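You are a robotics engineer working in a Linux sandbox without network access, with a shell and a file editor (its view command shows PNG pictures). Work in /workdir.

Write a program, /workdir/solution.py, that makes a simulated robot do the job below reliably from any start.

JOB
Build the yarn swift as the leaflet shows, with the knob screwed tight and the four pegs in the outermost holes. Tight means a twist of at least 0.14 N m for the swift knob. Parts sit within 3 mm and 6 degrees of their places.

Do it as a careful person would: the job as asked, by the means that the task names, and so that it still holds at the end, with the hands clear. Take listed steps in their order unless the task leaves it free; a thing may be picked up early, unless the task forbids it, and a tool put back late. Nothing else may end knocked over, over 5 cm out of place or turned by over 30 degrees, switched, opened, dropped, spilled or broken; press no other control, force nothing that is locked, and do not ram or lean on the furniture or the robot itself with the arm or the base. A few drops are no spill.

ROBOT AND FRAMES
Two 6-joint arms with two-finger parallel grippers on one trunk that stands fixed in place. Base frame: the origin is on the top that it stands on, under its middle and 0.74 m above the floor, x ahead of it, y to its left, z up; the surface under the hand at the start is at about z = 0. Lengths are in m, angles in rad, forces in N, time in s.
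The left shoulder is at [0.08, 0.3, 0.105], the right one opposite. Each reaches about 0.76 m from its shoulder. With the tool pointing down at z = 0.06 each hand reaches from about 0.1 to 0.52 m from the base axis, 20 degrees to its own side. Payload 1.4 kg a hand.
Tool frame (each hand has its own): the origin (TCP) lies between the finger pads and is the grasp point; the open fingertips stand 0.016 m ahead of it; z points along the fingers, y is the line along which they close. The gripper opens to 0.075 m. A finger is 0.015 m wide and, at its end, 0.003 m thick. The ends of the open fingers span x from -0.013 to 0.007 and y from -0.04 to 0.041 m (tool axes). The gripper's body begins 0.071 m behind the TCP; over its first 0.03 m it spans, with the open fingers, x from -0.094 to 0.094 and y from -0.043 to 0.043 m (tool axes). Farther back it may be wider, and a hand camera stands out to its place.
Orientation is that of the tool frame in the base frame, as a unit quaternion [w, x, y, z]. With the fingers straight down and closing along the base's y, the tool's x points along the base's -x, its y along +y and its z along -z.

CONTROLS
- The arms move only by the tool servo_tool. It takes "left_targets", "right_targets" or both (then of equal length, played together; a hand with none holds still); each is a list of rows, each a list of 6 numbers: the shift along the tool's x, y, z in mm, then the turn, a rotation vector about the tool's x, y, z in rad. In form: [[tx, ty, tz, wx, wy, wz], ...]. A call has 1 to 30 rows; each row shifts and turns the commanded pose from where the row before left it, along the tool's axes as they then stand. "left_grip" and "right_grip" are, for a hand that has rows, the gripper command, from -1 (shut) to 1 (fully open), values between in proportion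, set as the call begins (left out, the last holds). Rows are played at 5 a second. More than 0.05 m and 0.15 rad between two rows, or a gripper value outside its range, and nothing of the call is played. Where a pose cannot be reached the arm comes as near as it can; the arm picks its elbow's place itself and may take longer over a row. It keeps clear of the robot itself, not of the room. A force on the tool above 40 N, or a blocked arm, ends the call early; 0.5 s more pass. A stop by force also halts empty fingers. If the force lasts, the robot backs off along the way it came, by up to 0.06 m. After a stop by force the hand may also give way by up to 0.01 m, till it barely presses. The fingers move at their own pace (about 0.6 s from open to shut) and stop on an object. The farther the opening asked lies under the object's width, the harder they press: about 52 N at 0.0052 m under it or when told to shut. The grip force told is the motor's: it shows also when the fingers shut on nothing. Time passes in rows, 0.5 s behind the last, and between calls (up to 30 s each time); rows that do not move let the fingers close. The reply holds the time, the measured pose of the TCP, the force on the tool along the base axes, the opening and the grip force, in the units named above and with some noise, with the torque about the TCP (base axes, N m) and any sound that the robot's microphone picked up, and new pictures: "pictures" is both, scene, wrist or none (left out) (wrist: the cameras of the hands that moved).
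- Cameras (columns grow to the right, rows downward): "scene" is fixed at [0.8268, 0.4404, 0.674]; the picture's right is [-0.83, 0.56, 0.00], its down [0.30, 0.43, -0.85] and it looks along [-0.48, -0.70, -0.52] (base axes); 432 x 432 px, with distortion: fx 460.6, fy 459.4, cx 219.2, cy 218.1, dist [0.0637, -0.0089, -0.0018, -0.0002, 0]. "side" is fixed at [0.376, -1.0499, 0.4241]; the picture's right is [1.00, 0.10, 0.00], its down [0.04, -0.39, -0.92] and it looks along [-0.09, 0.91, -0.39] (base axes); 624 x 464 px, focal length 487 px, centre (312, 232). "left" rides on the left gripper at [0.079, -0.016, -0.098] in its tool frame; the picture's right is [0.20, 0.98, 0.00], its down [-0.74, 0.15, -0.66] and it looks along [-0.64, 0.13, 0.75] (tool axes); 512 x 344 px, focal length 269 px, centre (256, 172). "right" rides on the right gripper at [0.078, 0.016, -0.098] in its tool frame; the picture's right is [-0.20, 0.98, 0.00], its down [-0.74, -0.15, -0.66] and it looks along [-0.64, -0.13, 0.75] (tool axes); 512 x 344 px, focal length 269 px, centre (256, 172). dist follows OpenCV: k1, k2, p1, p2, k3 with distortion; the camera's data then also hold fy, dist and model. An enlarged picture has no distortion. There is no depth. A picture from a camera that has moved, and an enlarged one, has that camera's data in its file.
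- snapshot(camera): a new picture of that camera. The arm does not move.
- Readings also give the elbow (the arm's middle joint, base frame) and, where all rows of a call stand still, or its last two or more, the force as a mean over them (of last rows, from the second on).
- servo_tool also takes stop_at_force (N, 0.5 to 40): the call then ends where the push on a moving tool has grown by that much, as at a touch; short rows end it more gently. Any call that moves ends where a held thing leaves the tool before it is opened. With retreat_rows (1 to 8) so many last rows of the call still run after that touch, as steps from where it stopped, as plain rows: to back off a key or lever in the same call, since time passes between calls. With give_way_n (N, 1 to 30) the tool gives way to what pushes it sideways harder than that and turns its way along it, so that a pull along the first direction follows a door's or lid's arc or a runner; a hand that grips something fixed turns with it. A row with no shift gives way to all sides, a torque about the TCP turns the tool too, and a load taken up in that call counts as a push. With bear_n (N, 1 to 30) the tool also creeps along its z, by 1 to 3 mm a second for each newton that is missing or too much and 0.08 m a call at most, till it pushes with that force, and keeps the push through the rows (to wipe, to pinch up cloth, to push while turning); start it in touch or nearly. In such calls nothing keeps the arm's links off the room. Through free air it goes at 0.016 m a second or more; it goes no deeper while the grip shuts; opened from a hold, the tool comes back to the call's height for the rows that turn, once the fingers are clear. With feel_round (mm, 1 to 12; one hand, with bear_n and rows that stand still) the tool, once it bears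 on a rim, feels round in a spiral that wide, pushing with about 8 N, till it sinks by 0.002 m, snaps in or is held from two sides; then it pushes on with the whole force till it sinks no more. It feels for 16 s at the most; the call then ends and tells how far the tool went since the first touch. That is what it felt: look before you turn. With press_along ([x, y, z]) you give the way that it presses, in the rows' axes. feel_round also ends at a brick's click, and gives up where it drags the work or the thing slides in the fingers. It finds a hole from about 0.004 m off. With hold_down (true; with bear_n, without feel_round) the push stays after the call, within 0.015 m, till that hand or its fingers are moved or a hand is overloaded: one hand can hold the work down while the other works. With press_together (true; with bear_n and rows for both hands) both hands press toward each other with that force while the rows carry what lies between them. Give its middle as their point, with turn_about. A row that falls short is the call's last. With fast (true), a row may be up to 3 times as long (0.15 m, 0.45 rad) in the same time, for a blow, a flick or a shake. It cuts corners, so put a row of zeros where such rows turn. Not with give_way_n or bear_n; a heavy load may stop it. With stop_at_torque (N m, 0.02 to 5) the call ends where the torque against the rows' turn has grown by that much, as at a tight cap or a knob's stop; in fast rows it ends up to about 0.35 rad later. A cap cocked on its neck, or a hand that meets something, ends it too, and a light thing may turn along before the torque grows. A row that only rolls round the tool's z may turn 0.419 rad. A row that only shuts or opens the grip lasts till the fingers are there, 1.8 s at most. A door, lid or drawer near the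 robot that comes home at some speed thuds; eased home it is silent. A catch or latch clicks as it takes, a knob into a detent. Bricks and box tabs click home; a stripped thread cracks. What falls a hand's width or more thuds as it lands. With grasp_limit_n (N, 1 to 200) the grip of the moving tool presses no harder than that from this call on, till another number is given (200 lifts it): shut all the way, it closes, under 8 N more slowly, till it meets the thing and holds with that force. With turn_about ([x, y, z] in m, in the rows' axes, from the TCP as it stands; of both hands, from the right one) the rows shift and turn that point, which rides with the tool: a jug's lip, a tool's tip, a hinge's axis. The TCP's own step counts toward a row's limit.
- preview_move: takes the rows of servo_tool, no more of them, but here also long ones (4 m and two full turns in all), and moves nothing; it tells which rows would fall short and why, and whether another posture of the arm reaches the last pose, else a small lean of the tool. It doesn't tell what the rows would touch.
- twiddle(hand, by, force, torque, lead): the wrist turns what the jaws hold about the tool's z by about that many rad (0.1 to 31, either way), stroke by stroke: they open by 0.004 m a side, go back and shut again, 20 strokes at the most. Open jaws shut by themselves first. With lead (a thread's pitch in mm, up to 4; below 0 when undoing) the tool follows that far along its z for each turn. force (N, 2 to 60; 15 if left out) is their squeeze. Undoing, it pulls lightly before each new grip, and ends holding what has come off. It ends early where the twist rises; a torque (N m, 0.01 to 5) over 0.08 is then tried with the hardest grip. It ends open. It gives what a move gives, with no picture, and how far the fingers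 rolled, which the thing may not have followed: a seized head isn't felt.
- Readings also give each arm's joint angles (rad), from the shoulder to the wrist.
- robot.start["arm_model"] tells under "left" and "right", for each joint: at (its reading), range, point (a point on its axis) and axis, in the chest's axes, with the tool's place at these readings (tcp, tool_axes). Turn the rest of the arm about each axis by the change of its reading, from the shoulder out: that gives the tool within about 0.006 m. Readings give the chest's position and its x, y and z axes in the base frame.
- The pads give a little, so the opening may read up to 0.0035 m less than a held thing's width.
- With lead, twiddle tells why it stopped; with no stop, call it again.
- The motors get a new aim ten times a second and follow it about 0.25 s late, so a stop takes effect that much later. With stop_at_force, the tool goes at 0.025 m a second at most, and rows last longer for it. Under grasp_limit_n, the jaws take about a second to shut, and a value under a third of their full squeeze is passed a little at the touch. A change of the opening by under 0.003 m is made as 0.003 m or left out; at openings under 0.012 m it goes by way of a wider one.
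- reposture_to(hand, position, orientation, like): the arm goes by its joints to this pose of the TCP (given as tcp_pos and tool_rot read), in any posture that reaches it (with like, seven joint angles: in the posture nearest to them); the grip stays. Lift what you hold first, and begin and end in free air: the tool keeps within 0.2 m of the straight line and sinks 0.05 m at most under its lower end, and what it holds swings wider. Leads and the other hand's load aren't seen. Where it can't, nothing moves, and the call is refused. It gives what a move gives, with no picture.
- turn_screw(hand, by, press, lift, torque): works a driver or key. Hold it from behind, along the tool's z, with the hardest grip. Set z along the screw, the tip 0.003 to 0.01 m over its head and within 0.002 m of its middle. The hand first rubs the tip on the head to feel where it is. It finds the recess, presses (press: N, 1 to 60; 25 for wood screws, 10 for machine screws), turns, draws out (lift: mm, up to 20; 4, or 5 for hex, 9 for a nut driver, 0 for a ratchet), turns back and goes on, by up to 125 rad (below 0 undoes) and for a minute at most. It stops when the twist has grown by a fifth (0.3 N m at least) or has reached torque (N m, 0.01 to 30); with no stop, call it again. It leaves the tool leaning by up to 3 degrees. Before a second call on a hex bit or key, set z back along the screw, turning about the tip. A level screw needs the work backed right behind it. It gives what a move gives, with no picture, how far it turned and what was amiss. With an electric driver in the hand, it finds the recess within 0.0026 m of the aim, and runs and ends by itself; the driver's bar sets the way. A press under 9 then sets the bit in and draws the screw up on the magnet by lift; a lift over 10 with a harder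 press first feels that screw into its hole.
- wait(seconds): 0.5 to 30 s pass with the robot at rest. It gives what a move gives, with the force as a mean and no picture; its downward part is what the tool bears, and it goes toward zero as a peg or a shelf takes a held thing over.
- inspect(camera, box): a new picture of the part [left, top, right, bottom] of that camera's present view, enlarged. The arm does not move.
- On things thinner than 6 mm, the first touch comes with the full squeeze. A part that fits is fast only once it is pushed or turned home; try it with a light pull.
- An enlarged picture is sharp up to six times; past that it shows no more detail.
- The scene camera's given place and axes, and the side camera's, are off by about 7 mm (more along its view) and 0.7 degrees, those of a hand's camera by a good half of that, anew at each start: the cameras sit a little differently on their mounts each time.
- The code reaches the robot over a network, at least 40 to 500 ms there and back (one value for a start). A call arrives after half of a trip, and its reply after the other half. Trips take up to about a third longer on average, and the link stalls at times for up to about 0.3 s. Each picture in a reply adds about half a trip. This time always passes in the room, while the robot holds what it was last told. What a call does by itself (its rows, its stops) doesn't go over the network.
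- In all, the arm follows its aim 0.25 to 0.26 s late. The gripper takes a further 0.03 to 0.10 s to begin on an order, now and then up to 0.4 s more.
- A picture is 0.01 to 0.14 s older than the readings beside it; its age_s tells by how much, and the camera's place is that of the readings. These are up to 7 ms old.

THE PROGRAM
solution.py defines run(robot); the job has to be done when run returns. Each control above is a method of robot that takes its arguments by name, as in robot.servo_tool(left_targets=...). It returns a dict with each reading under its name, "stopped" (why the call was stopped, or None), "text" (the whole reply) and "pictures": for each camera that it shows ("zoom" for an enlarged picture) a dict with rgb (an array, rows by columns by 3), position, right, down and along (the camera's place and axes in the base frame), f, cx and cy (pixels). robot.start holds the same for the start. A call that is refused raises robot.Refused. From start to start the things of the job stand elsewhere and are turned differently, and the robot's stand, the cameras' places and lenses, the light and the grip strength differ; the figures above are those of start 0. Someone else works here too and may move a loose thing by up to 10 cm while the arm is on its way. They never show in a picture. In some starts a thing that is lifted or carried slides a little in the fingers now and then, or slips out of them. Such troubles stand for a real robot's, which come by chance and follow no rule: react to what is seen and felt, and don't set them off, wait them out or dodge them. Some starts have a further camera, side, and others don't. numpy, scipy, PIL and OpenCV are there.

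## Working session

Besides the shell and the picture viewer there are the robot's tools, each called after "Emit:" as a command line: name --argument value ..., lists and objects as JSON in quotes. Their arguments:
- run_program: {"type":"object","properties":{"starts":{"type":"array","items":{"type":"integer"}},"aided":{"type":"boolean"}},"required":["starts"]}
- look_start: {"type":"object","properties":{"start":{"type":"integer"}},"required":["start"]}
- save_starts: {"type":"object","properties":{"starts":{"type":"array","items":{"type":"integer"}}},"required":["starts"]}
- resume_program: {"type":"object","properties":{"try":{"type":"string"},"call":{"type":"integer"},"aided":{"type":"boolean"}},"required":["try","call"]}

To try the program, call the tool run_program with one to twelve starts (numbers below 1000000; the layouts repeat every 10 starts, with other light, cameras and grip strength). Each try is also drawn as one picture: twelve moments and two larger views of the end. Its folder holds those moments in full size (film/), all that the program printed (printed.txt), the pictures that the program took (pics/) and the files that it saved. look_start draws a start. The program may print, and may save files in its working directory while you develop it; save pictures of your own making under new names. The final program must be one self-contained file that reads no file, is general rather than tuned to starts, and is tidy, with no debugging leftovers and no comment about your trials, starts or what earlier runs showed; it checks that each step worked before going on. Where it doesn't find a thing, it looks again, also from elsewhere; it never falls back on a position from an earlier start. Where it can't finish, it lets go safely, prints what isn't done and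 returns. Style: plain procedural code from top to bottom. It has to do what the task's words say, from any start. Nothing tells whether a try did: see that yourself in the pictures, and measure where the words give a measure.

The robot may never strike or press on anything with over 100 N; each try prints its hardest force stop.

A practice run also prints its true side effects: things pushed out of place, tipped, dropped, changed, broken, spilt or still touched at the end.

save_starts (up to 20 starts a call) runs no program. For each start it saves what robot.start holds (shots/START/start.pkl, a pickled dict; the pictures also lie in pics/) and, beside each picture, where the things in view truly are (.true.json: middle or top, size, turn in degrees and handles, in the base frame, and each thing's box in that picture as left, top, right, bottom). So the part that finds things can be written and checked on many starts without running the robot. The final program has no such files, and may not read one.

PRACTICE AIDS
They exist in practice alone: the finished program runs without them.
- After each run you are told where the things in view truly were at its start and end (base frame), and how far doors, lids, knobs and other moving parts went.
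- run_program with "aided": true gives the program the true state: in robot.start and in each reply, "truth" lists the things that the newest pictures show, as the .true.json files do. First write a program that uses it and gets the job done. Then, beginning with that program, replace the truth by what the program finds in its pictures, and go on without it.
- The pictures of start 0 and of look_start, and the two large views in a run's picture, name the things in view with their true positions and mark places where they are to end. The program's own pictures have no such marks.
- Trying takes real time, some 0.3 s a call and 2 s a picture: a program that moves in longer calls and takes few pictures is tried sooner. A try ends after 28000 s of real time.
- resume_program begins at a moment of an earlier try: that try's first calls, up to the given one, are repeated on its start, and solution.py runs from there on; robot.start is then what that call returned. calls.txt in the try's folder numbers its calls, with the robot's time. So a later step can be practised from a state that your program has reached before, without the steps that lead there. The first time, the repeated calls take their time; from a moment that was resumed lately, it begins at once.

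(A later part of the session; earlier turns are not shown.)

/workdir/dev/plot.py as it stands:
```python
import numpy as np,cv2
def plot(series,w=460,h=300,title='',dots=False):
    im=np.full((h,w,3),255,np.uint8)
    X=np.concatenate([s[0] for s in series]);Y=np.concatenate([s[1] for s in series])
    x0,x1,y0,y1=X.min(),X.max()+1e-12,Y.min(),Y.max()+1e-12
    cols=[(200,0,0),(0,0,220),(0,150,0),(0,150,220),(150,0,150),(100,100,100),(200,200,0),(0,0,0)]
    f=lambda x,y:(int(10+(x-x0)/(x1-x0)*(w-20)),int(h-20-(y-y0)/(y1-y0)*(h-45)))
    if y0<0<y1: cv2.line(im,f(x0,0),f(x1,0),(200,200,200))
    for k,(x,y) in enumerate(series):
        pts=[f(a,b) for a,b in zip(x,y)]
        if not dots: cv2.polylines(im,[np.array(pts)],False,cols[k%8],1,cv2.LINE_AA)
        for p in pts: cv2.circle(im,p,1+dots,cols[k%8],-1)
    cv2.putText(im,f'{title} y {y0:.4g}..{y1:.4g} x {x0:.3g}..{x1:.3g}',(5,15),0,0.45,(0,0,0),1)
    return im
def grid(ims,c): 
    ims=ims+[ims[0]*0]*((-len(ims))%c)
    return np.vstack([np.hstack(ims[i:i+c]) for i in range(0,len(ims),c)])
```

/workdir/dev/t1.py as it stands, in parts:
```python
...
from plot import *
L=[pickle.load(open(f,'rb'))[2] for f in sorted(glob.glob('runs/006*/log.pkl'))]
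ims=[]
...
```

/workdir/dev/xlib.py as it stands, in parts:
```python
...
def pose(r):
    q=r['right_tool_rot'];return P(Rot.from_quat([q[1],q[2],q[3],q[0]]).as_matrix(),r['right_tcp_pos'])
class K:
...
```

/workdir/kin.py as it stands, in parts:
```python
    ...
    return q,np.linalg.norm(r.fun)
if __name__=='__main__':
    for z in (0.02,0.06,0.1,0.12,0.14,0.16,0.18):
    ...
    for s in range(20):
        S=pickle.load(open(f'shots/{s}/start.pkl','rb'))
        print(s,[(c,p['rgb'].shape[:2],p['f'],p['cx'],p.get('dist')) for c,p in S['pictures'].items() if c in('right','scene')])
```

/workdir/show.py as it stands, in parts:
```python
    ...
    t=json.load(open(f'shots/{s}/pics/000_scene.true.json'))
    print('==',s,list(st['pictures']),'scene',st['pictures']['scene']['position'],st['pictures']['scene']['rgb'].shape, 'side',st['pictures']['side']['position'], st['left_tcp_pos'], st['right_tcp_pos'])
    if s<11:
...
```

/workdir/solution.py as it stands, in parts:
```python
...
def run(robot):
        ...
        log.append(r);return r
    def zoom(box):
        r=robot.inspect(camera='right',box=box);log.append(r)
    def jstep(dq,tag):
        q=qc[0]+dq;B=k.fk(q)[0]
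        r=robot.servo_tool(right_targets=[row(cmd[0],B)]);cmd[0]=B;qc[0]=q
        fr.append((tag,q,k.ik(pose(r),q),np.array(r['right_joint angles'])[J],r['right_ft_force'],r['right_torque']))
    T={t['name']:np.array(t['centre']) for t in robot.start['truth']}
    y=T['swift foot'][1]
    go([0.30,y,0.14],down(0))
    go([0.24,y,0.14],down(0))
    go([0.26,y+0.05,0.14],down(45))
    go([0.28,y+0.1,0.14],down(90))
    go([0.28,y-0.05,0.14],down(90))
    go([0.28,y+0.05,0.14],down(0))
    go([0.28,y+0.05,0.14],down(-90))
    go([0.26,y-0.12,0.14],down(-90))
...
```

View /workdir/pics/b.png

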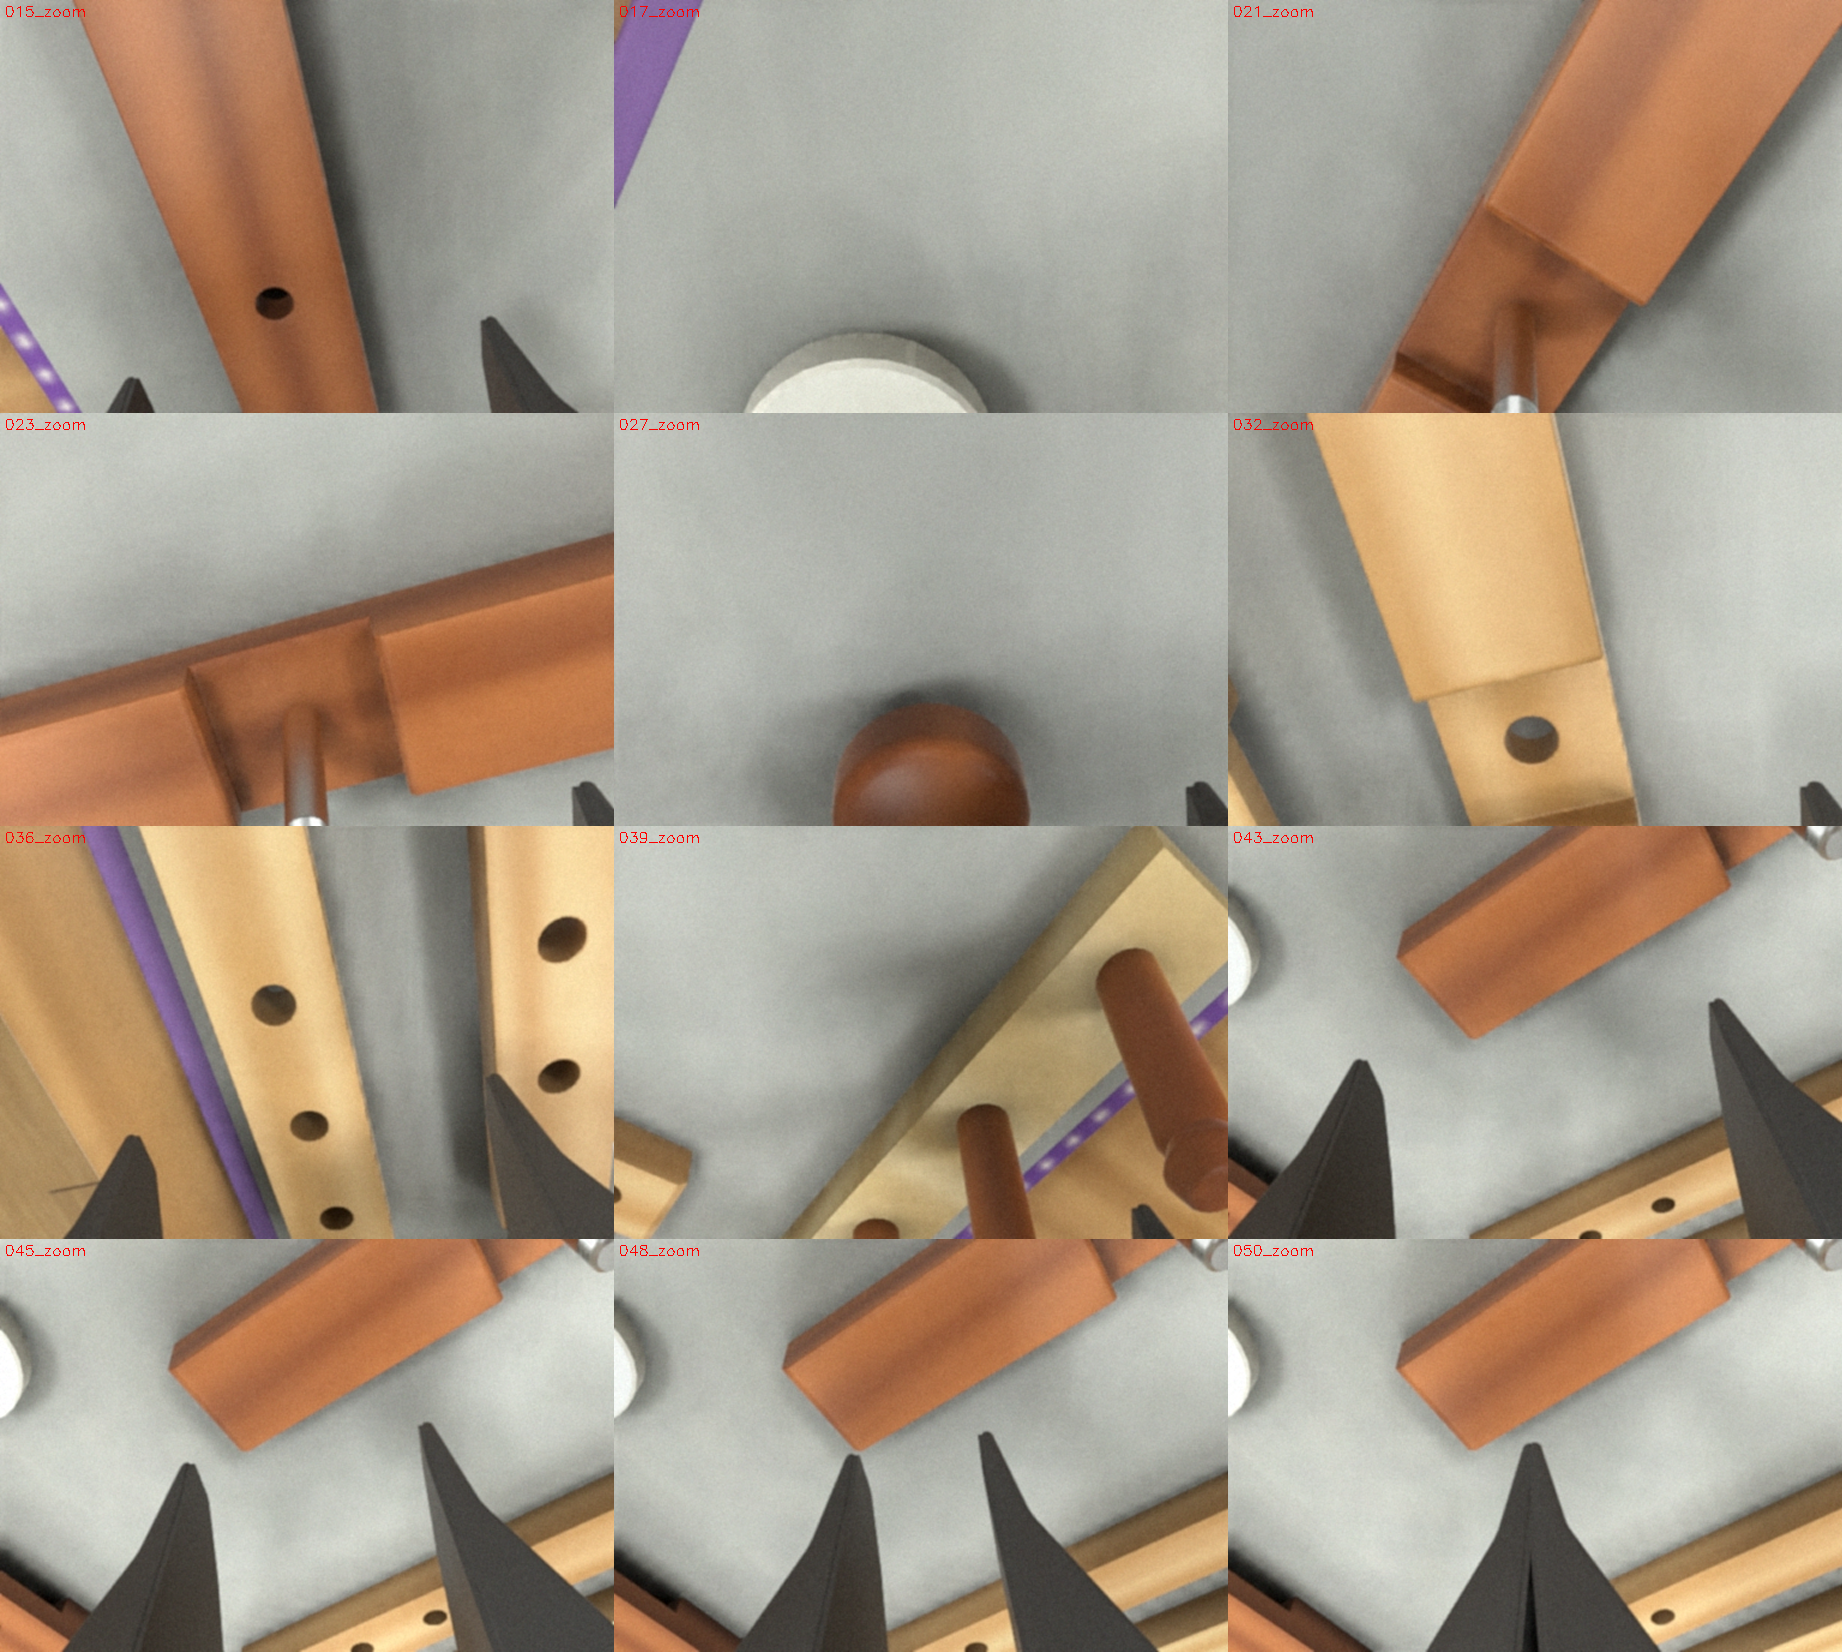

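```bash
mkdir -p /workdir/src; cd /workdir; cat > src/a_base.py <<'E'
import cv2
import numpy as np
from scipy.spatial.transform import Rotation

UP = np.array([0.0, 0.0, 1.0])
MM = 0.001
DEG = np.pi / 180


class GiveUp(Exception):
    """A step that cannot be finished."""


# ---------------------------------------------------------------- poses

def turn(vector):
    return Rotation.from_rotvec(vector).as_matrix()


def turn_vector(rotation):
    return Rotation.from_matrix(rotation).as_rotvec()


def pose(rotation, position):
    frame = np.eye(4)
    frame[:3, :3], frame[:3, 3] = rotation, position
    return frame


def flat(x, y, z, yaw=0.0):
    return pose(turn(UP * yaw), [x, y, z])


def inverse(frame):
    return pose(frame[:3, :3].T, -frame[:3, :3].T @ frame[:3, 3])


def place(frame, points):
    return np.asarray(points, float) @ frame[:3, :3].T + frame[:3, 3]


def nudge(frame, step):
    """The frame shifted and turned by six numbers along its own axes."""
    return frame @ pose(turn(step[3:]), step[:3])


def step_between(first, second):
    """The six numbers that nudge the first frame onto the second."""
    gap = inverse(first) @ second
    return np.r_[gap[:3, 3], turn_vector(gap[:3, :3])]


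def yaw_of(frame):
    return np.arctan2(frame[1, 0], frame[0, 0])


def wrap(angle, period=2 * np.pi):
    return (angle + period / 2) % period - period / 2


def unit(vectors):
    return vectors / np.maximum(np.linalg.norm(vectors, axis=-1, keepdims=True), 1e-12)


E
cat > src/b_shapes.py <<'E'
# ---------------------------------------------------------------- the shapes of the kit and the fingers

# What things are made of, and how that looks: log red/green, log green/blue, log brightness.
MAT, RED, YELLOW, PALE, WHITE, STEEL, PURPLE, TABLE, FINGER = range(9)
LOOKS = np.array([[0, 0, 0], [0.55, 0.45, -0.2], [0.22, 0.42, 0.3], [0.1, 0.4, 0.2], [0, 0, 0.5], [0, 0, 0.3],
                  [0.3, -0.45, -0.3], [0.3, 0.45, 0], [0, 0, -0.9]])

G = dict(fL=220, fW=36, fH=20, fN=37, fD=10, fC=2, fh=4.5, aL=400, aW=30, aH=18, aN=31, aD=9, aC=2, ah=4.5, ap=5, a1=180, a2=150, a3=120,
         br=4, bz=60.5, sr=21.5, sh=12, si=4.5, sc=1,
         kr0=11, kz0=7, kr1=16, kz1=10, kz2=18, kr3=13, kz3=21.5, kr4=6, kz4=23,
         pr0=4.5, pz0=16, pr=8, pz1=76, pr2=6, pz2=79, pr3=8.5, pz3=84, pr4=5, pz4=92,
         bL=640, bW=340, bs=6, be=6, bh=8.5, rx=275, ry=-17.5, rL=220, rW=30, rH=26,
         t0a=-2, t0b=2, t0t=2, z1=0, t1a=-7.5, t1b=7.5, t1t=5, z2=-55, t2a=-30, t2b=30, t2t=25)


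def solid(low, high, stuff):
    """The convex body between two rings of corners: its planes, and points along its edges."""
    count = len(low)
    corners = np.vstack([low, high]) * MM
    ring, after = np.arange(count), (np.arange(count) + 1) % count
    faces = [corners[[i, j, count + j, count + i]] for i, j in zip(ring, after)] + [corners[:count], corners[count:]]
    middle = corners.mean(0)
    normals = unit(np.array([np.cross(face, np.roll(face, -1, 0)).sum(0) for face in faces]))
    centres = np.array([face.mean(0) for face in faces])
    normals *= np.sign(np.sum(normals * (centres - middle), 1))[:, None]
    edges = []
    for i, j in zip(ring, after):
        for a, b, left, right in ((j, count + j, i, j), (i, j, i, count), (count + i, count + j, i, count + 1)):
            length = np.linalg.norm(corners[b] - corners[a])
            pieces = int(np.ceil(round(length / MM) / 4.01 + 0.01))
            for share in (np.arange(pieces) + 0.5) / pieces:
                edges.append(np.r_[corners[a] + share * (corners[b] - corners[a]), (corners[b] - corners[a]) / pieces,
                                   normals[left], normals[right], count > 8])
    return dict(normals=normals, offsets=np.sum(normals * centres, 1), middle=middle, stuff=stuff, corners=corners,
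                radius=np.linalg.norm(corners - middle, axis=1).max(), edges=np.array(edges))


def slab(outline, width, stuff, y=0.0):
    """An outline of x and z, drawn out along y."""
    return solid(*[[(x, y + side * width / 2, z) for x, z in outline] for side in (-1, 1)], stuff)


def block(x0, x1, z0, z1, width, stuff, y=0.0):
    return slab([(x0, z0), (x1, z0), (x1, z1), (x0, z1)], width, stuff, y)


def circle(radius, z, x=0.0, count=24):
    angles = np.arange(count) * 2 * np.pi / count
    return np.c_[x + radius * np.cos(angles), radius * np.sin(angles), np.full(count, float(z))]


def lathe(profile, stuff):
    """A turned body from pairs of radius and height."""
    return [solid(circle(*low), circle(*high), stuff) for low, high in zip(profile, profile[1:]) if high[1] > low[1]]


def bar(length, width, height, notch, depth, bevel, notch_up, stuff):
    def level(z):
        return z if notch_up else height - z
    end, gap = length / 2, notch / 2
    outline = [(gap, 0), (end, 0), (end, height - bevel), (end - bevel, height), (gap, height)]
    return [slab([(side * x, level(z)) for x, z in outline], width, stuff) for side in (-1, 1)] + [
        block(-gap, gap, level(0), level(height - depth), width, stuff)]


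def shape(solids, holes=()):
    """Solids and holes (x, z, radius) with all their edge points in one table."""
    rims = []
    for x, z, radius in holes:
        spokes = circle(1, 0, count=12)
        rims.append(np.c_[(spokes * radius + [x, 0, z]) * MM, np.cross(UP, spokes) * radius * MM / 2,
                          np.tile(UP, (12, 1)), -spokes, np.full(12, 2)])
    table = np.vstack([body['edges'] for body in solids] + rims)
    return dict(solids=solids, point=table[:, :3], tangent=table[:, 3:6], left=table[:, 6:9], right=table[:, 9:12],
                round=table[:, 12] == 1, rim=table[:, 12] == 2)


def finger(side, g):
    levels = [(16, g['t0a'], g['t0b'], g['t0t']), (g['z1'], g['t1a'], g['t1b'], g['t1t']), (g['z2'], g['t2a'], g['t2b'], g['t2t']), (-75, g['t2a'], g['t2b'], g['t2t'])]
    rings = [[(back, 0, z), (front, 0, z), (front, side * thick, z), (back, side * thick, z)] for z, back, front, thick in levels]
    return shape([solid(low, high, FINGER) for low, high in zip(rings, rings[1:])])


def make_shapes(g):
    foot = [g[k] for k in ('fL', 'fW', 'fH', 'fN', 'fD', 'fC')]
    arm = [g[k] for k in ('aL', 'aW', 'aH', 'aN', 'aD', 'aC')]
    peg_holes = [(side * g[k], g['aH'], g['ap']) for side in (-1, 1) for k in ('a1', 'a2', 'a3')]
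    x, y = g['bL'] / 2, g['bW'] / 2
    return {
        'foot': shape(bar(*foot, True, RED) + lathe([(g['br'], g['fH'] - g['fD']), (g['br'], g['bz'])], STEEL)),
        'cross foot': shape(bar(*foot, False, RED), [(0, g['fH'], g['fh'])]),
        'lower arm': shape(bar(*arm, True, YELLOW), peg_holes + [(0, g['aH'] - g['aD'], g['ah'])]),
        'upper arm': shape(bar(*arm, False, YELLOW), peg_holes + [(0, g['aH'], g['ah'])]),
        'spacer': shape(lathe([(g['sr'], 0), (g['sr'], g['sh'])], WHITE), [(0, g['sh'], g['si'])]),
        'knob': shape(lathe([(g['kr0'], 0), (g['kr0'], g['kz0']), (g['kr1'], g['kz1']), (g['kr1'], g['kz2']), (g['kr3'], g['kz3']), (g['kr4'], g['kz4'])], RED)),
        'peg': shape(lathe([(g['pr0'], 0), (g['pr0'], g['pz0']), (g['pr'], g['pz0']), (g['pr'], g['pz1']), (g['pr2'], g['pz2']), (g['pr3'], g['pz3']), (g['pr4'], g['pz4'])], RED)),
        'board': shape([block(g['be'] - x, x - g['be'], 0, 8, 2 * (y - g['bs']), MAT)]
                       + [block(side * x, side * (x - g['be']), 0, g['bh'], 2 * y, PURPLE) for side in (-1, 1)]
                       + [block(g['be'] - x, x - g['be'], 0, g['bh'], g['bs'], PURPLE, side * (y - g['bs'] / 2)) for side in (-1, 1)]),
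        'rack': shape([block(-g['rL'] / 2, g['rL'] / 2, 0, g['rH'] - 8, g['rW'], PALE)]),
        'finger -': finger(-1, g), 'finger +': finger(1, g)}


SHAPES = make_shapes(G)


E
cat > src/c_edges.py <<'E'
# ---------------------------------------------------------------- fitting shapes to the edges in a picture
# A "body" is a shape with a pose in the camera's frame.

def project(picture, points):
    return points[..., :2] / np.maximum(points[..., 2:], 1e-3) * picture['f'] + [picture['cx'], picture['cy']] - 0.5


def rays_of(picture, pixels):
    pixels = np.asarray(pixels, float)
    return np.concatenate([(pixels + 0.5 - [picture['cx'], picture['cy']]) / picture['f'], np.ones(pixels.shape[:-1] + (1,))], -1)


def cast(bodies, rays):
    """What each ray meets first: its depth, the body's number, the stuff and the normal."""
    depth, owner = np.full(len(rays), np.inf), np.full(len(rays), -1)
    stuff, normal = np.full(len(rays), TABLE), np.zeros((len(rays), 3))
    ways = unit(rays)
    for number, (form, frame) in enumerate(bodies):
        for body in form['solids']:
            middle = place(frame, body['middle'])
            near = np.flatnonzero(np.maximum(ways @ middle, 0) ** 2 >= middle @ middle - body['radius'] ** 2)
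            if not len(near):
                continue
            normals = body['normals'] @ frame[:3, :3].T
            slope = rays[near] @ normals.T
            reach = (body['offsets'] + normals @ frame[:3, 3]) / np.where(np.abs(slope) < 1e-12, 1e-12, slope)
            entering = np.where(slope < 0, reach, -np.inf)
            face, enter = entering.argmax(1), entering.max(1)
            hit = (enter < np.where(slope >= 0, reach, np.inf).min(1)) & (enter > 0) & (enter < depth[near])
            index = near[hit]
            depth[index], owner[index], stuff[index], normal[index] = enter[hit], number, body['stuff'], normals[face[hit]]
    return depth, owner, stuff, normal


def edges_in_view(picture, bodies, up):
    """The edge points that the picture should show, each with the change of look across it."""
    height, width = picture['rgb'].shape[:2]
    found = []
    for number, (form, frame) in enumerate(bodies):
        point = place(frame, form['point'])
        left, right = form['left'] @ frame[:3, :3].T, form['right'] @ frame[:3, :3].T
        faces_left, faces_right = np.sum(left * point, 1) < 0, np.sum(right * point, 1) < 0
        crease = faces_left & faces_right & (np.sum(left * right, 1) < 0.5)
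        pixel = project(picture, point)
        keep = np.where(form['rim'], np.sum(left * unit(point), 1) < -0.3, (faces_left != faces_right) | crease)
        keep &= (point[:, 2] > 0.02) & (point[:, 2] < 0.6) & (np.abs(pixel - [width / 2, height / 2]) < [width / 2 - 5, height / 2 - 5]).all(1)
        index = np.flatnonzero(keep)
        along = project(picture, point[index] + form['tangent'][index] @ frame[:3, :3].T) - pixel[index]
        across = unit(along)[:, ::-1] * [1, -1]
        inward = project(picture, point[index] + right[index] * MM) - pixel[index]
        across[form['rim'][index] & (np.sum(across * inward, 1) < 0)] *= -1
        found.append(dict(body=np.full(len(index), number), index=index, local=form['point'][index], point=point[index],
                          pixel=pixel[index], across=across, length=np.linalg.norm(along, axis=1), rim=form['rim'][index],
                          round=form['round'][index], left=left[index], right=right[index]))
    edges = {key: np.concatenate([entry[key] for entry in found]) for key in found[0]}
    depth = cast(bodies, edges['point'] / edges['point'][:, 2:])[0]
    edges = subset(edges, depth > edges['point'][:, 2] - 0.7 * MM)
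    count = len(edges['body'])
    beside = np.vstack([edges['pixel'] - 2 * edges['across'], edges['pixel'] + 2 * edges['across']])
    depth, owner, stuff, normal = [value.reshape(2, count, *value.shape[1:]) for value in cast(bodies, rays_of(picture, beside))]
    own = owner == edges['body']
    adjoining = own & (edges['round'] | (np.maximum(np.sum(normal * edges['left'], 2), np.sum(normal * edges['right'], 2)) > 0.9))
    behind = ~adjoining & (depth > edges['point'][:, 2] - 3 * MM)
    same_face = (stuff[0] == stuff[1]) & (np.sum(normal[0] * normal[1], 1) > 0.5)
    look = LOOKS[stuff]
    look[..., 2] -= np.where(owner < 0, 0, 0.45 * (1 - np.clip(normal @ up, 0, 1)) * (stuff != FINGER))
    edges['contrast'] = np.where(edges['rim'][:, None], [0, 0, -0.9], look[1] - look[0])
    edges['stuff'] = stuff.T
    plain = adjoining.any(0) & (adjoining | behind).all(0) & ~same_face
    plain &= (stuff != STEEL).all(0) & ((stuff != TABLE).all(0) | (stuff == RED).any(0) | (stuff == FINGER).any(0))
    return subset(edges, np.where(edges['rim'], own.all(0) & same_face, plain) & (edges['length'] > 0.2))


def subset(table, choice):
    return {key: value[choice] for key, value in table.items()}


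def look_of(rgb):
    logs = np.log(rgb + 6.0)
    return np.stack([logs[..., 0] - logs[..., 1], logs[..., 1] - logs[..., 2], np.log(rgb.mean(-1) + 6.0)], -1)


def sample(image, pixels):
    pixels = pixels.astype(np.float32)
    return cv2.remap(image, pixels[..., 0], pixels[..., 1], cv2.INTER_LINEAR, borderMode=cv2.BORDER_REPLICATE)


def edge_scores(picture, edges, reach):
    """How well the picture shows each edge at half-pixel steps across it, from 0 to 1, and the colours there."""
    offsets = np.arange(-2 * reach - 8, 2 * reach + 9) / 2
    pixels = edges['pixel'][:, None] + offsets[:, None] * edges['across'][:, None]
    sideways = edges['across'][:, None, ::-1] * [0.8, -0.8] * ~edges['rim'][:, None, None]
    image = picture['rgb'].astype(np.float32)
    colours = sum(sample(image, pixels + k * sideways) for k in (-1, 0, 1)) / 3
    look = look_of(colours) * [1, 1, 0.45]
    wanted = edges['contrast'] * [1, 1, 0.45]
    size = np.maximum(np.linalg.norm(wanted, axis=1), 0.12)
    step = look[:, 11:-5] - look[:, 5:-11]
    along = np.einsum('ijk,ik->ij', step, unit(wanted))
    aside = np.sqrt(np.maximum(np.sum(step ** 2, 2) - along ** 2, 0))
    return (along - 0.4 * aside) / size[:, None], colours


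def match_edges(picture, edges, reach):
    """For each edge up to three places across it where the picture shows such an edge, with their scores."""
    score, colours = edge_scores(picture, edges, reach)
    peak = np.zeros_like(score)
    inner = score[:, 1:-1]
    peak[:, 1:-1] = np.where((inner > score[:, :-2]) & (inner >= score[:, 2:]) & (inner > 0.2), inner, 0)
    best = np.argsort(-peak, 1)[:, :3]
    rows = np.arange(len(score))[:, None]
    window = colours[rows[..., None], best[..., None] + 8 + np.arange(-5, 6)]
    change = unit(window[:, :, -2:].mean(2) - window[:, :, :2].mean(2))
    slope = np.maximum(np.einsum('ijkc,ijc->ijk', np.diff(window, axis=2), change), 0) ** 2
    shift = slope @ (np.arange(10) - 4.5) / np.maximum(slope.sum(2), 1e-6)
    return (best + shift) / 2 - reach, np.minimum(peak[rows, best], 1)


def best_shift(picture, edges, reach):
    """The shift in the picture at which the most edges are met."""
    score = np.clip(edge_scores(picture, edges, reach)[0], 0, 1).astype(np.float32)
    score = cv2.blur(cv2.dilate(score, np.ones((1, 7))), (5, 1))
    grid = np.mgrid[-reach:reach + 1:2, -reach:reach + 1:2].reshape(2, -1).T
    grid = grid[np.linalg.norm(grid, axis=1) <= reach]
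    column = np.rint((edges['across'] @ grid.T + reach) * 2).astype(int)
    weight = np.minimum(edges['length'], 6) * np.where(edges['rim'], 2, 1)
    total = weight @ np.take_along_axis(score, column, 1)
    return grid[np.argmax(total * (1 - 0.1 * np.sum(grid ** 2, 1) / reach ** 2))]


E
cat > dev/devlib.py <<'E'
import sys,pickle,glob,json
sys.path.insert(0,'/workdir/dev')
import numpy as np
np.set_printoptions(precision=2,suppress=True,linewidth=200)
def load(*names):
    ns={}
    for n in names: exec(compile(open(f'/workdir/src/{n}.py').read(),n,'exec'),ns)
    return ns
E
cat > dev/cal.py <<'E'
from devlib import *
globals().update(NS:=load('a_base','b_shapes','c_edges'))
from plot import grid
def campose(p): return pose(Rotation.from_matrix(np.array([p['right'],p['down'],p['along']]).T).as_matrix(),p['position'])
def toolpose(r):
    q=r['right_tool_rot'];return pose(Rotation.from_quat([q[1],q[2],q[3],q[0]]).as_matrix(),r['right_tcp_pos'])
def world(y):
    W=[('board',flat(0.288,y,0,np.pi/2)),('rack',flat(0.3055,y+0.275,0.008,0)),('foot',flat(0.233,y,0.008,np.pi/2)),('cross foot',flat(0.258,y-0.24,0.008,0)),('spacer',flat(0.178,y-0.165,0.008)),
       ('lower arm',flat(0.363,y+0.015,0.008,np.pi/2)),('upper arm',flat(0.426,y+0.015,0.008,np.pi/2)),('knob',flat(0.208,y+0.175,0.008))]
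    return W+[('peg',flat(0.223+0.055*i,y+0.275,0.01)) for i in range(4)]
def fingers(X,w): # X: camera in tool
    return [('finger -',inverse(X)@flat(0,-w/2,0)),('finger +',inverse(X)@flat(0,w/2,0))]
def draw(p,e,off=None,sc=1,ok=None):
    im=cv2.resize(p['rgb'][:,:,::-1],None,fx=sc,fy=sc,interpolation=cv2.INTER_CUBIC)
    for i,px in enumerate(e['pixel']):
        c=(0,200,0) if ok is None or ok[i] else (255,0,0)
        cv2.circle(im,tuple(int(v) for v in ((px+0.5)*sc-0.5)*8),8,c,-1,cv2.LINE_AA,3)
    return im
def jac(p,pt,n):
    g=np.c_[n,-(n*pt[:,:2]).sum(1)/pt[:,2]]*p['f']/pt[:,2:]
    return g
def fitcam(p,T,W,F,reaches=(30,12,6,3),prior=(0.02,0.08)):
    T0=T
    for k,reach in enumerate(reaches):
        B=[(SHAPES[n],inverse(T)@P) for n,P in W]+[(SHAPES[n],P) for n,P in F]
        e=edges_in_view(p,B,T[2,:3]);e=subset(e,(e['body']<len(W))&(e['stuff']!=FINGER).all(1))
        if len(e['body'])<10: return T,e,None,None
        if reach>=30:
            s=best_shift(p,e,reach+10);T=nudge(T,np.r_[0,0,0,s[1]/p['f'],-s[0]/p['f'],0]);continue
        off,sc=match_edges(p,e,reach);pw=place(T,e['point'])
        for scale in np.geomspace(reach/1.5,reach/6,5):
            pt=place(inverse(T),pw);d=((project(p,pt)-e['pixel'])*e['across']).sum(1)
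            r=off-d[:,None];w=sc/(1+(r/scale)**2)**2;j=w.argmax(1);ii=np.arange(len(j));r=r[ii,j];w=w[ii,j]*np.minimum(e['length'],6)/6
            g=jac(p,pt,e['across']);Jm=np.c_[-g,np.cross(g,pt)]
            L=np.diag(1/np.repeat(prior,3)**2)
            T=nudge(T,np.linalg.solve(Jm.T@(Jm*w[:,None])/scale**2+L,Jm.T@(w*r)/scale**2+L@step_between(T,T0)))
    e['target']=e['pixel']+off[ii,j][:,None]*e['across'];e['pixel']=project(p,pt);e['w']=w
    return T,e,r,(np.abs(r)<1)&(sc[ii,j]>0)
if __name__=='__main__':
  for d in sys.argv[1:]:
    st,log,_=pickle.load(open(d+'/log.pkl','rb'))
    y=[t for t in st['truth'] if t['name']=='swift foot'][0]['centre'][1];W=world(y)
    ims=[];corr=np.eye(4)
    for r in [st]+log:
        if 'right' not in r['pictures']: continue
        p=r['pictures']['right'];C=campose(p);X=inverse(toolpose(r))@C
        T,e,res,ok=fitcam(p,C,W,fingers(X,r['right_width']))
        print(np.array(r['right_joint angles'])[[0,1,3,4,5,6]],'dp',((T@inverse(X))[:3,3]-toolpose(r)[:3,3])*1000,'dr',turn_vector(T[:3,:3]@C[:3,:3].T)/DEG,len(ok),'%.2f %.2f'%(ok.mean(),res[ok].std()))
        ims.append(draw(p,e,ok=ok))
    cv2.imwrite('/workdir/pics/a.png',grid(ims[:20],4))
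E
time python3 dev/cal.py runs/006_start0
```

```text
[0.01 0.45 1.28 1.43 1.56 0.02] dp [-4.62  2.54  3.72] dr [ 1.12  2.25 -1.75] 709 0.76 0.30
[-0.16  0.07  1.7   1.38  1.57 -0.16] dp [-5.85  4.66  2.17] dr [ 1.64  1.16 -1.7 ] 677 0.88 0.41
[-0.21 -0.15  1.91  1.38  1.57 -0.21] dp [-5.2   4.21  2.69] dr [ 1.88  1.22 -1.61] 730 0.80 0.39
[ 0.13 -0.15  1.91  1.38  1.56 -0.64] dp [-6.63 -6.14  2.69] dr [ 1.26  1.73 -1.76] 982 0.73 0.42
[ 0.4  -0.13  1.89  1.38  1.56 -1.15] dp [-3.62 -9.5   1.91] dr [ 0.23  1.95 -1.94] 1077 0.71 0.40
[-0.25 -0.18  1.93  1.39  1.57 -1.81] dp [-1.5  -5.24  0.59] dr [ 1.48  1.23 -1.59] 1303 0.76 0.40
[-0.01 -0.04  1.81  1.38  1.57 -0.02] dp [-6.74  1.09  3.47] dr [ 1.48  1.44 -1.71] 676 0.81 0.38
[-0.19 -0.17  1.92  1.39  1.57  1.36] dp [3.88 6.77 3.13] dr [ 1.87  1.06 -1.57] 973 0.76 0.39
[-0.82  0.07  1.7   1.37  1.58  0.77] dp [ 6.82 10.02  2.87] dr [ 2.42 -0.11 -1.79] 757 0.71 0.42
[-0.87  0.4   1.44  1.31  1.58 -0.86] dp [-1.83  7.28  0.76] dr [ 1.92  0.03 -1.8 ] 404 0.87 0.44
[-0.87  0.41  1.55  1.17  1.58 -0.86] dp [-1.22  8.07 -0.22] dr [ 1.64 -0.02 -1.81] 346 0.84 0.44
[-1.02  0.11  1.98  1.07  1.58 -0.25] dp [ 1.21 13.2   2.18] dr [ 2.62 -0.77 -1.57] 509 0.72 0.36
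[-1.02  0.08  1.83  1.25  1.58 -0.25] dp [ 2.27 12.36  2.47] dr [ 2.14 -0.37 -1.78] 612 0.77 0.39
[-0.39 -0.19  2.05  1.28  1.57  0.39] dp [-1.18 -9.75  4.08] dr [ 2.01  0.86 -1.84] 887 0.54 0.35
[-0.24 -0.22  2.12  1.25  1.57 -0.22] dp [-6.05  2.56  2.71] dr [ 2.08  1.17 -1.92] 645 0.78 0.41
[ 0.72 -0.13  2.06  1.22  1.56 -0.07] dp [ -7.67 -10.1    3.95] dr [-0.05  1.95 -1.6 ] 979 0.70 0.47
[ 0.72 -0.09  2.19  1.04  1.56 -0.07] dp [ -7.57 -10.13   4.01] dr [-0.06  2.03 -1.65] 629 0.62 0.39
[ 0.72 -0.12  2.06  1.22  1.56 -0.07] dp [-7.22 -9.26  3.5 ] dr [ 0.    1.89 -1.5 ] 969 0.70 0.46
[ 0.04  0.12  1.81  1.21  1.57 -1.52] dp [-2.61 -6.2   0.36] dr [ 1.13  1.38 -1.59] 816 0.80 0.42
[ 0.04  0.14  1.91  1.08  1.57 -1.53] dp [-3.2  -6.12  0.31] dr [ 1.08  1.36 -1.54] 661 0.81 0.41
[ 0.03  0.37  1.63  1.13  1.57 -1.53] dp [-3.74 -6.57  3.57] dr [ 0.69 -0.16 -1.63] 652 0.63 0.36
[ 0.37  0.47  1.49  1.18  1.57 -1.21] dp [-3.8  -6.54  3.48] dr [-1.05 -0.07 -2.08] 475 0.59 0.41
[ 0.4   0.07  1.71  1.28  1.42 -1.17] dp [ -2.86 -11.24  -0.08] dr [ 0.22  2.   -1.65] 910 0.74 0.46
[ 0.74 -0.06  1.85  1.1   1.53 -0.14] dp [-6.33 -8.98 -1.78] dr [-0.19  2.03 -1.53] 930 0.65 0.48
[-0.6  -0.07  1.99  1.22  1.56 -0.26] dp [-2.76  7.05  0.73] dr [ 2.2  -0.08 -2.  ] 763 0.70 0.44
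[-0.6  -0.07  1.99  1.22  1.56 -0.26] dp [-2.94  7.06  0.9 ] dr [ 2.24 -0.05 -2.01] 728 0.73 0.44
[-0.6  -0.07  1.99  1.22  1.56 -0.26] dp [-3.03  7.11  0.95] dr [ 2.27 -0.02 -2.03] 687 0.76 0.44
[-0.6  -0.07  1.99  1.22  1.56 -0.26] dp [-3.27  8.14  1.52] dr [ 2.2   0.16 -2.27] 678 0.79 0.45
real	0m3.137s
user	0m5.464s
sys	0m0.160s
```

View /workdir/pics/a.png

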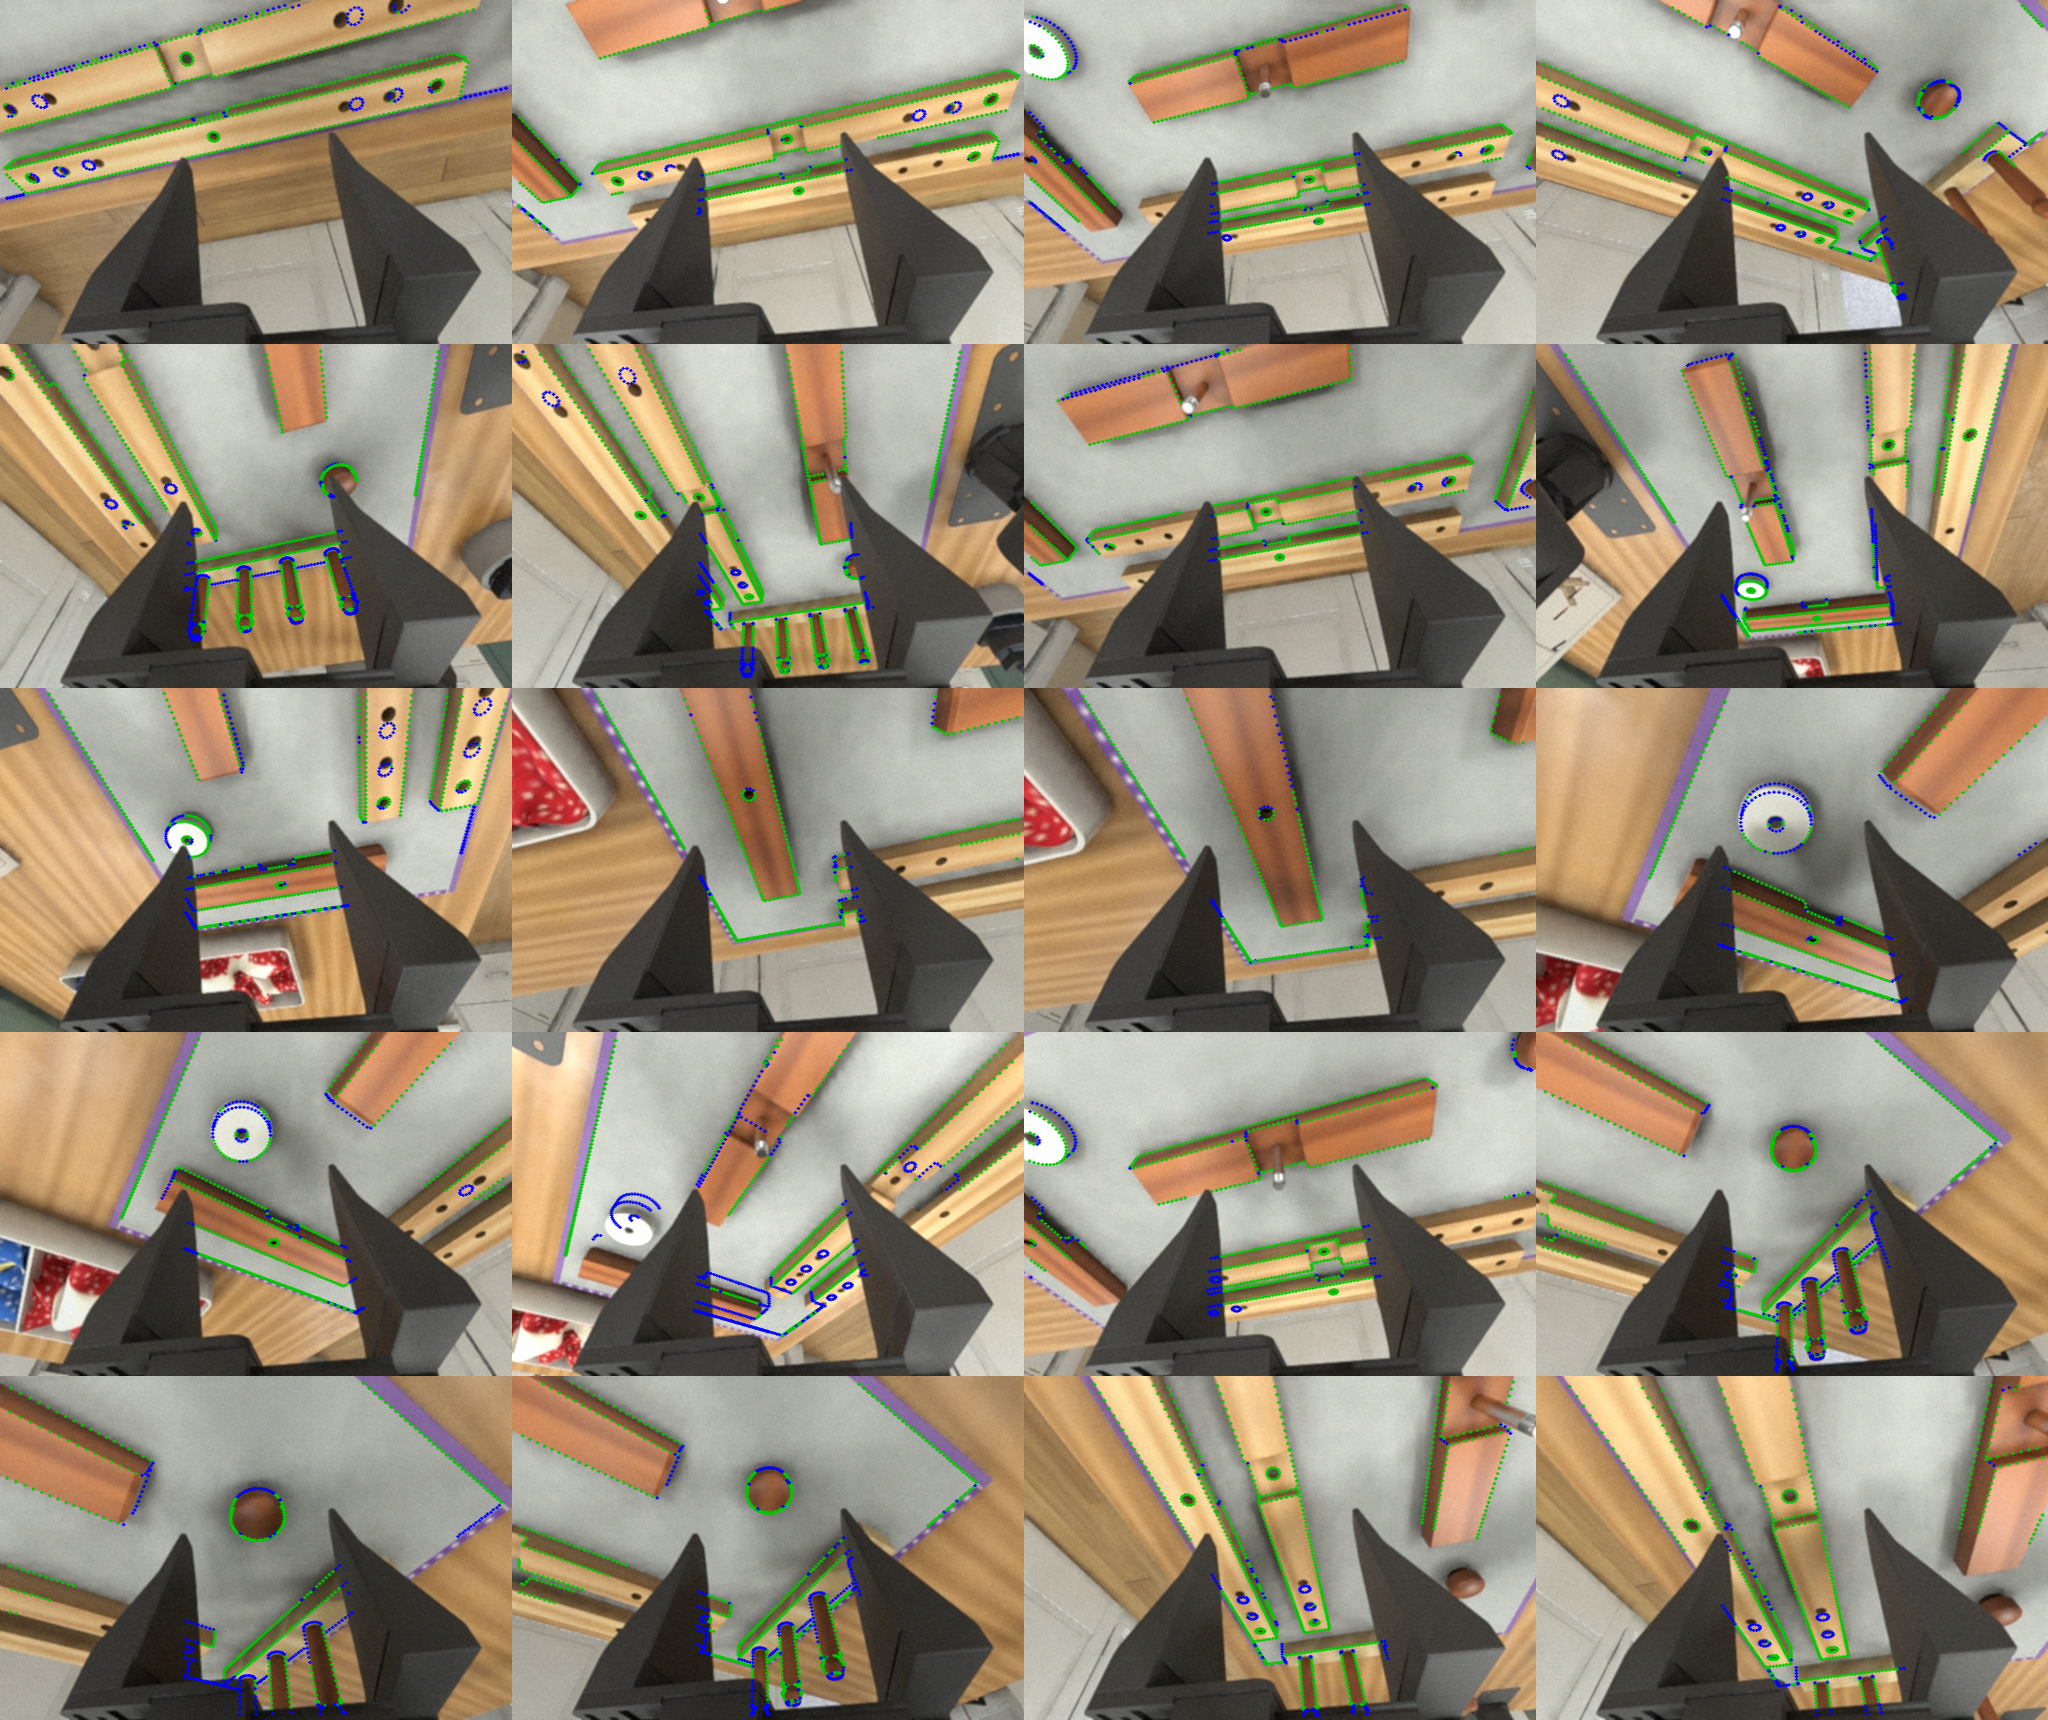

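```bash
cd /workdir; cat > dev/t2.py <<'E'
from cal import *
st,log,_=pickle.load(open('runs/006_start14/log.pkl','rb'))
R=[r for r in log if 'right' in r['pictures']][-4:]
ims=[]
for r in R:
    p=r['pictures']['right'];im=(255*(p['rgb'][:,:,::-1]/255.)**0.6).astype(np.uint8)[90:]
    im=cv2.resize(im,None,fx=1.8,fy=1.8,interpolation=cv2.INTER_CUBIC)
    for x in range(0,512,50): cv2.putText(im,str(x),(int(x*1.8),12),0,0.4,(0,0,255));cv2.line(im,(int(x*1.8),0),(int(x*1.8),999),(0,0,255))
    for y in range(100,344,50): cv2.putText(im,str(y),(0,int((y-90)*1.8)),0,0.4,(0,0,255));cv2.line(im,(0,int((y-90)*1.8)),(999,int((y-90)*1.8)),(0,0,255))
    ims.append(im);print(r['right_width'])
cv2.imwrite('pics/a.png',grid(ims,2))
print(inverse(toolpose(r))@campose(p))
# tips in all starts
def tips(p):
    rgb=p['rgb'].astype(float);m=((rgb.max(2)<125)&(rgb[...,0]-rgb[...,2]<0.28*rgb[...,0]+4)).astype(np.uint8)
    out=[]
    for u in (180,335):
        mm=cv2.morphologyEx(m,cv2.MORPH_OPEN,np.ones((3,3)))
        n,l=cv2.connectedComponents(mm);k=l[270,150 if u<256 else 400];ys,xs=np.nonzero(l==k);s=abs(xs-u)<35;ys,xs=ys[s],xs[s];out+=[xs[ys<=ys.min()+1].mean(),ys.min()]
    return out
A=np.array([tips(pickle.load(open(f'shots/{s}/start.pkl','rb'))['pictures']['right']) for s in range(20)]);print(A.T,np.median(A,0))
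E
python3 dev/t2.py
```

```text
0.075
0.049
0.026
0.0
[[-0.2  -0.74 -0.64  0.08]
 [ 0.98 -0.15 -0.13  0.02]
 [ 0.   -0.66  0.75 -0.1 ]
 [ 0.    0.    0.    1.  ]]
[[184.25 182.22 212.   185.   181.08 170.71 185.78 171.   179.23 170.1  177.31 210.75 173.5  176.   185.18 180.78 171.   172.73 212.   180.1 ]
 [159.   147.   143.   149.   145.   145.   156.   150.   159.   154.   156.   150.   149.   145.   146.   146.   154.   153.   148.   149.  ]
 [365.71 341.78 366.1  339.   341.   365.36 336.   364.05 363.75 364.94 367.   350.12 344.78 366.1  340.78 364.5  325.   353.27 365.75 335.94]
 [119.   120.   109.   128.   117.   111.   130.   121.   125.   123.   113.   124.   115.   107.   120.   110.   126.   125.   121.   124.  ]] [180.44 149.   358.51 120.5 ]
```

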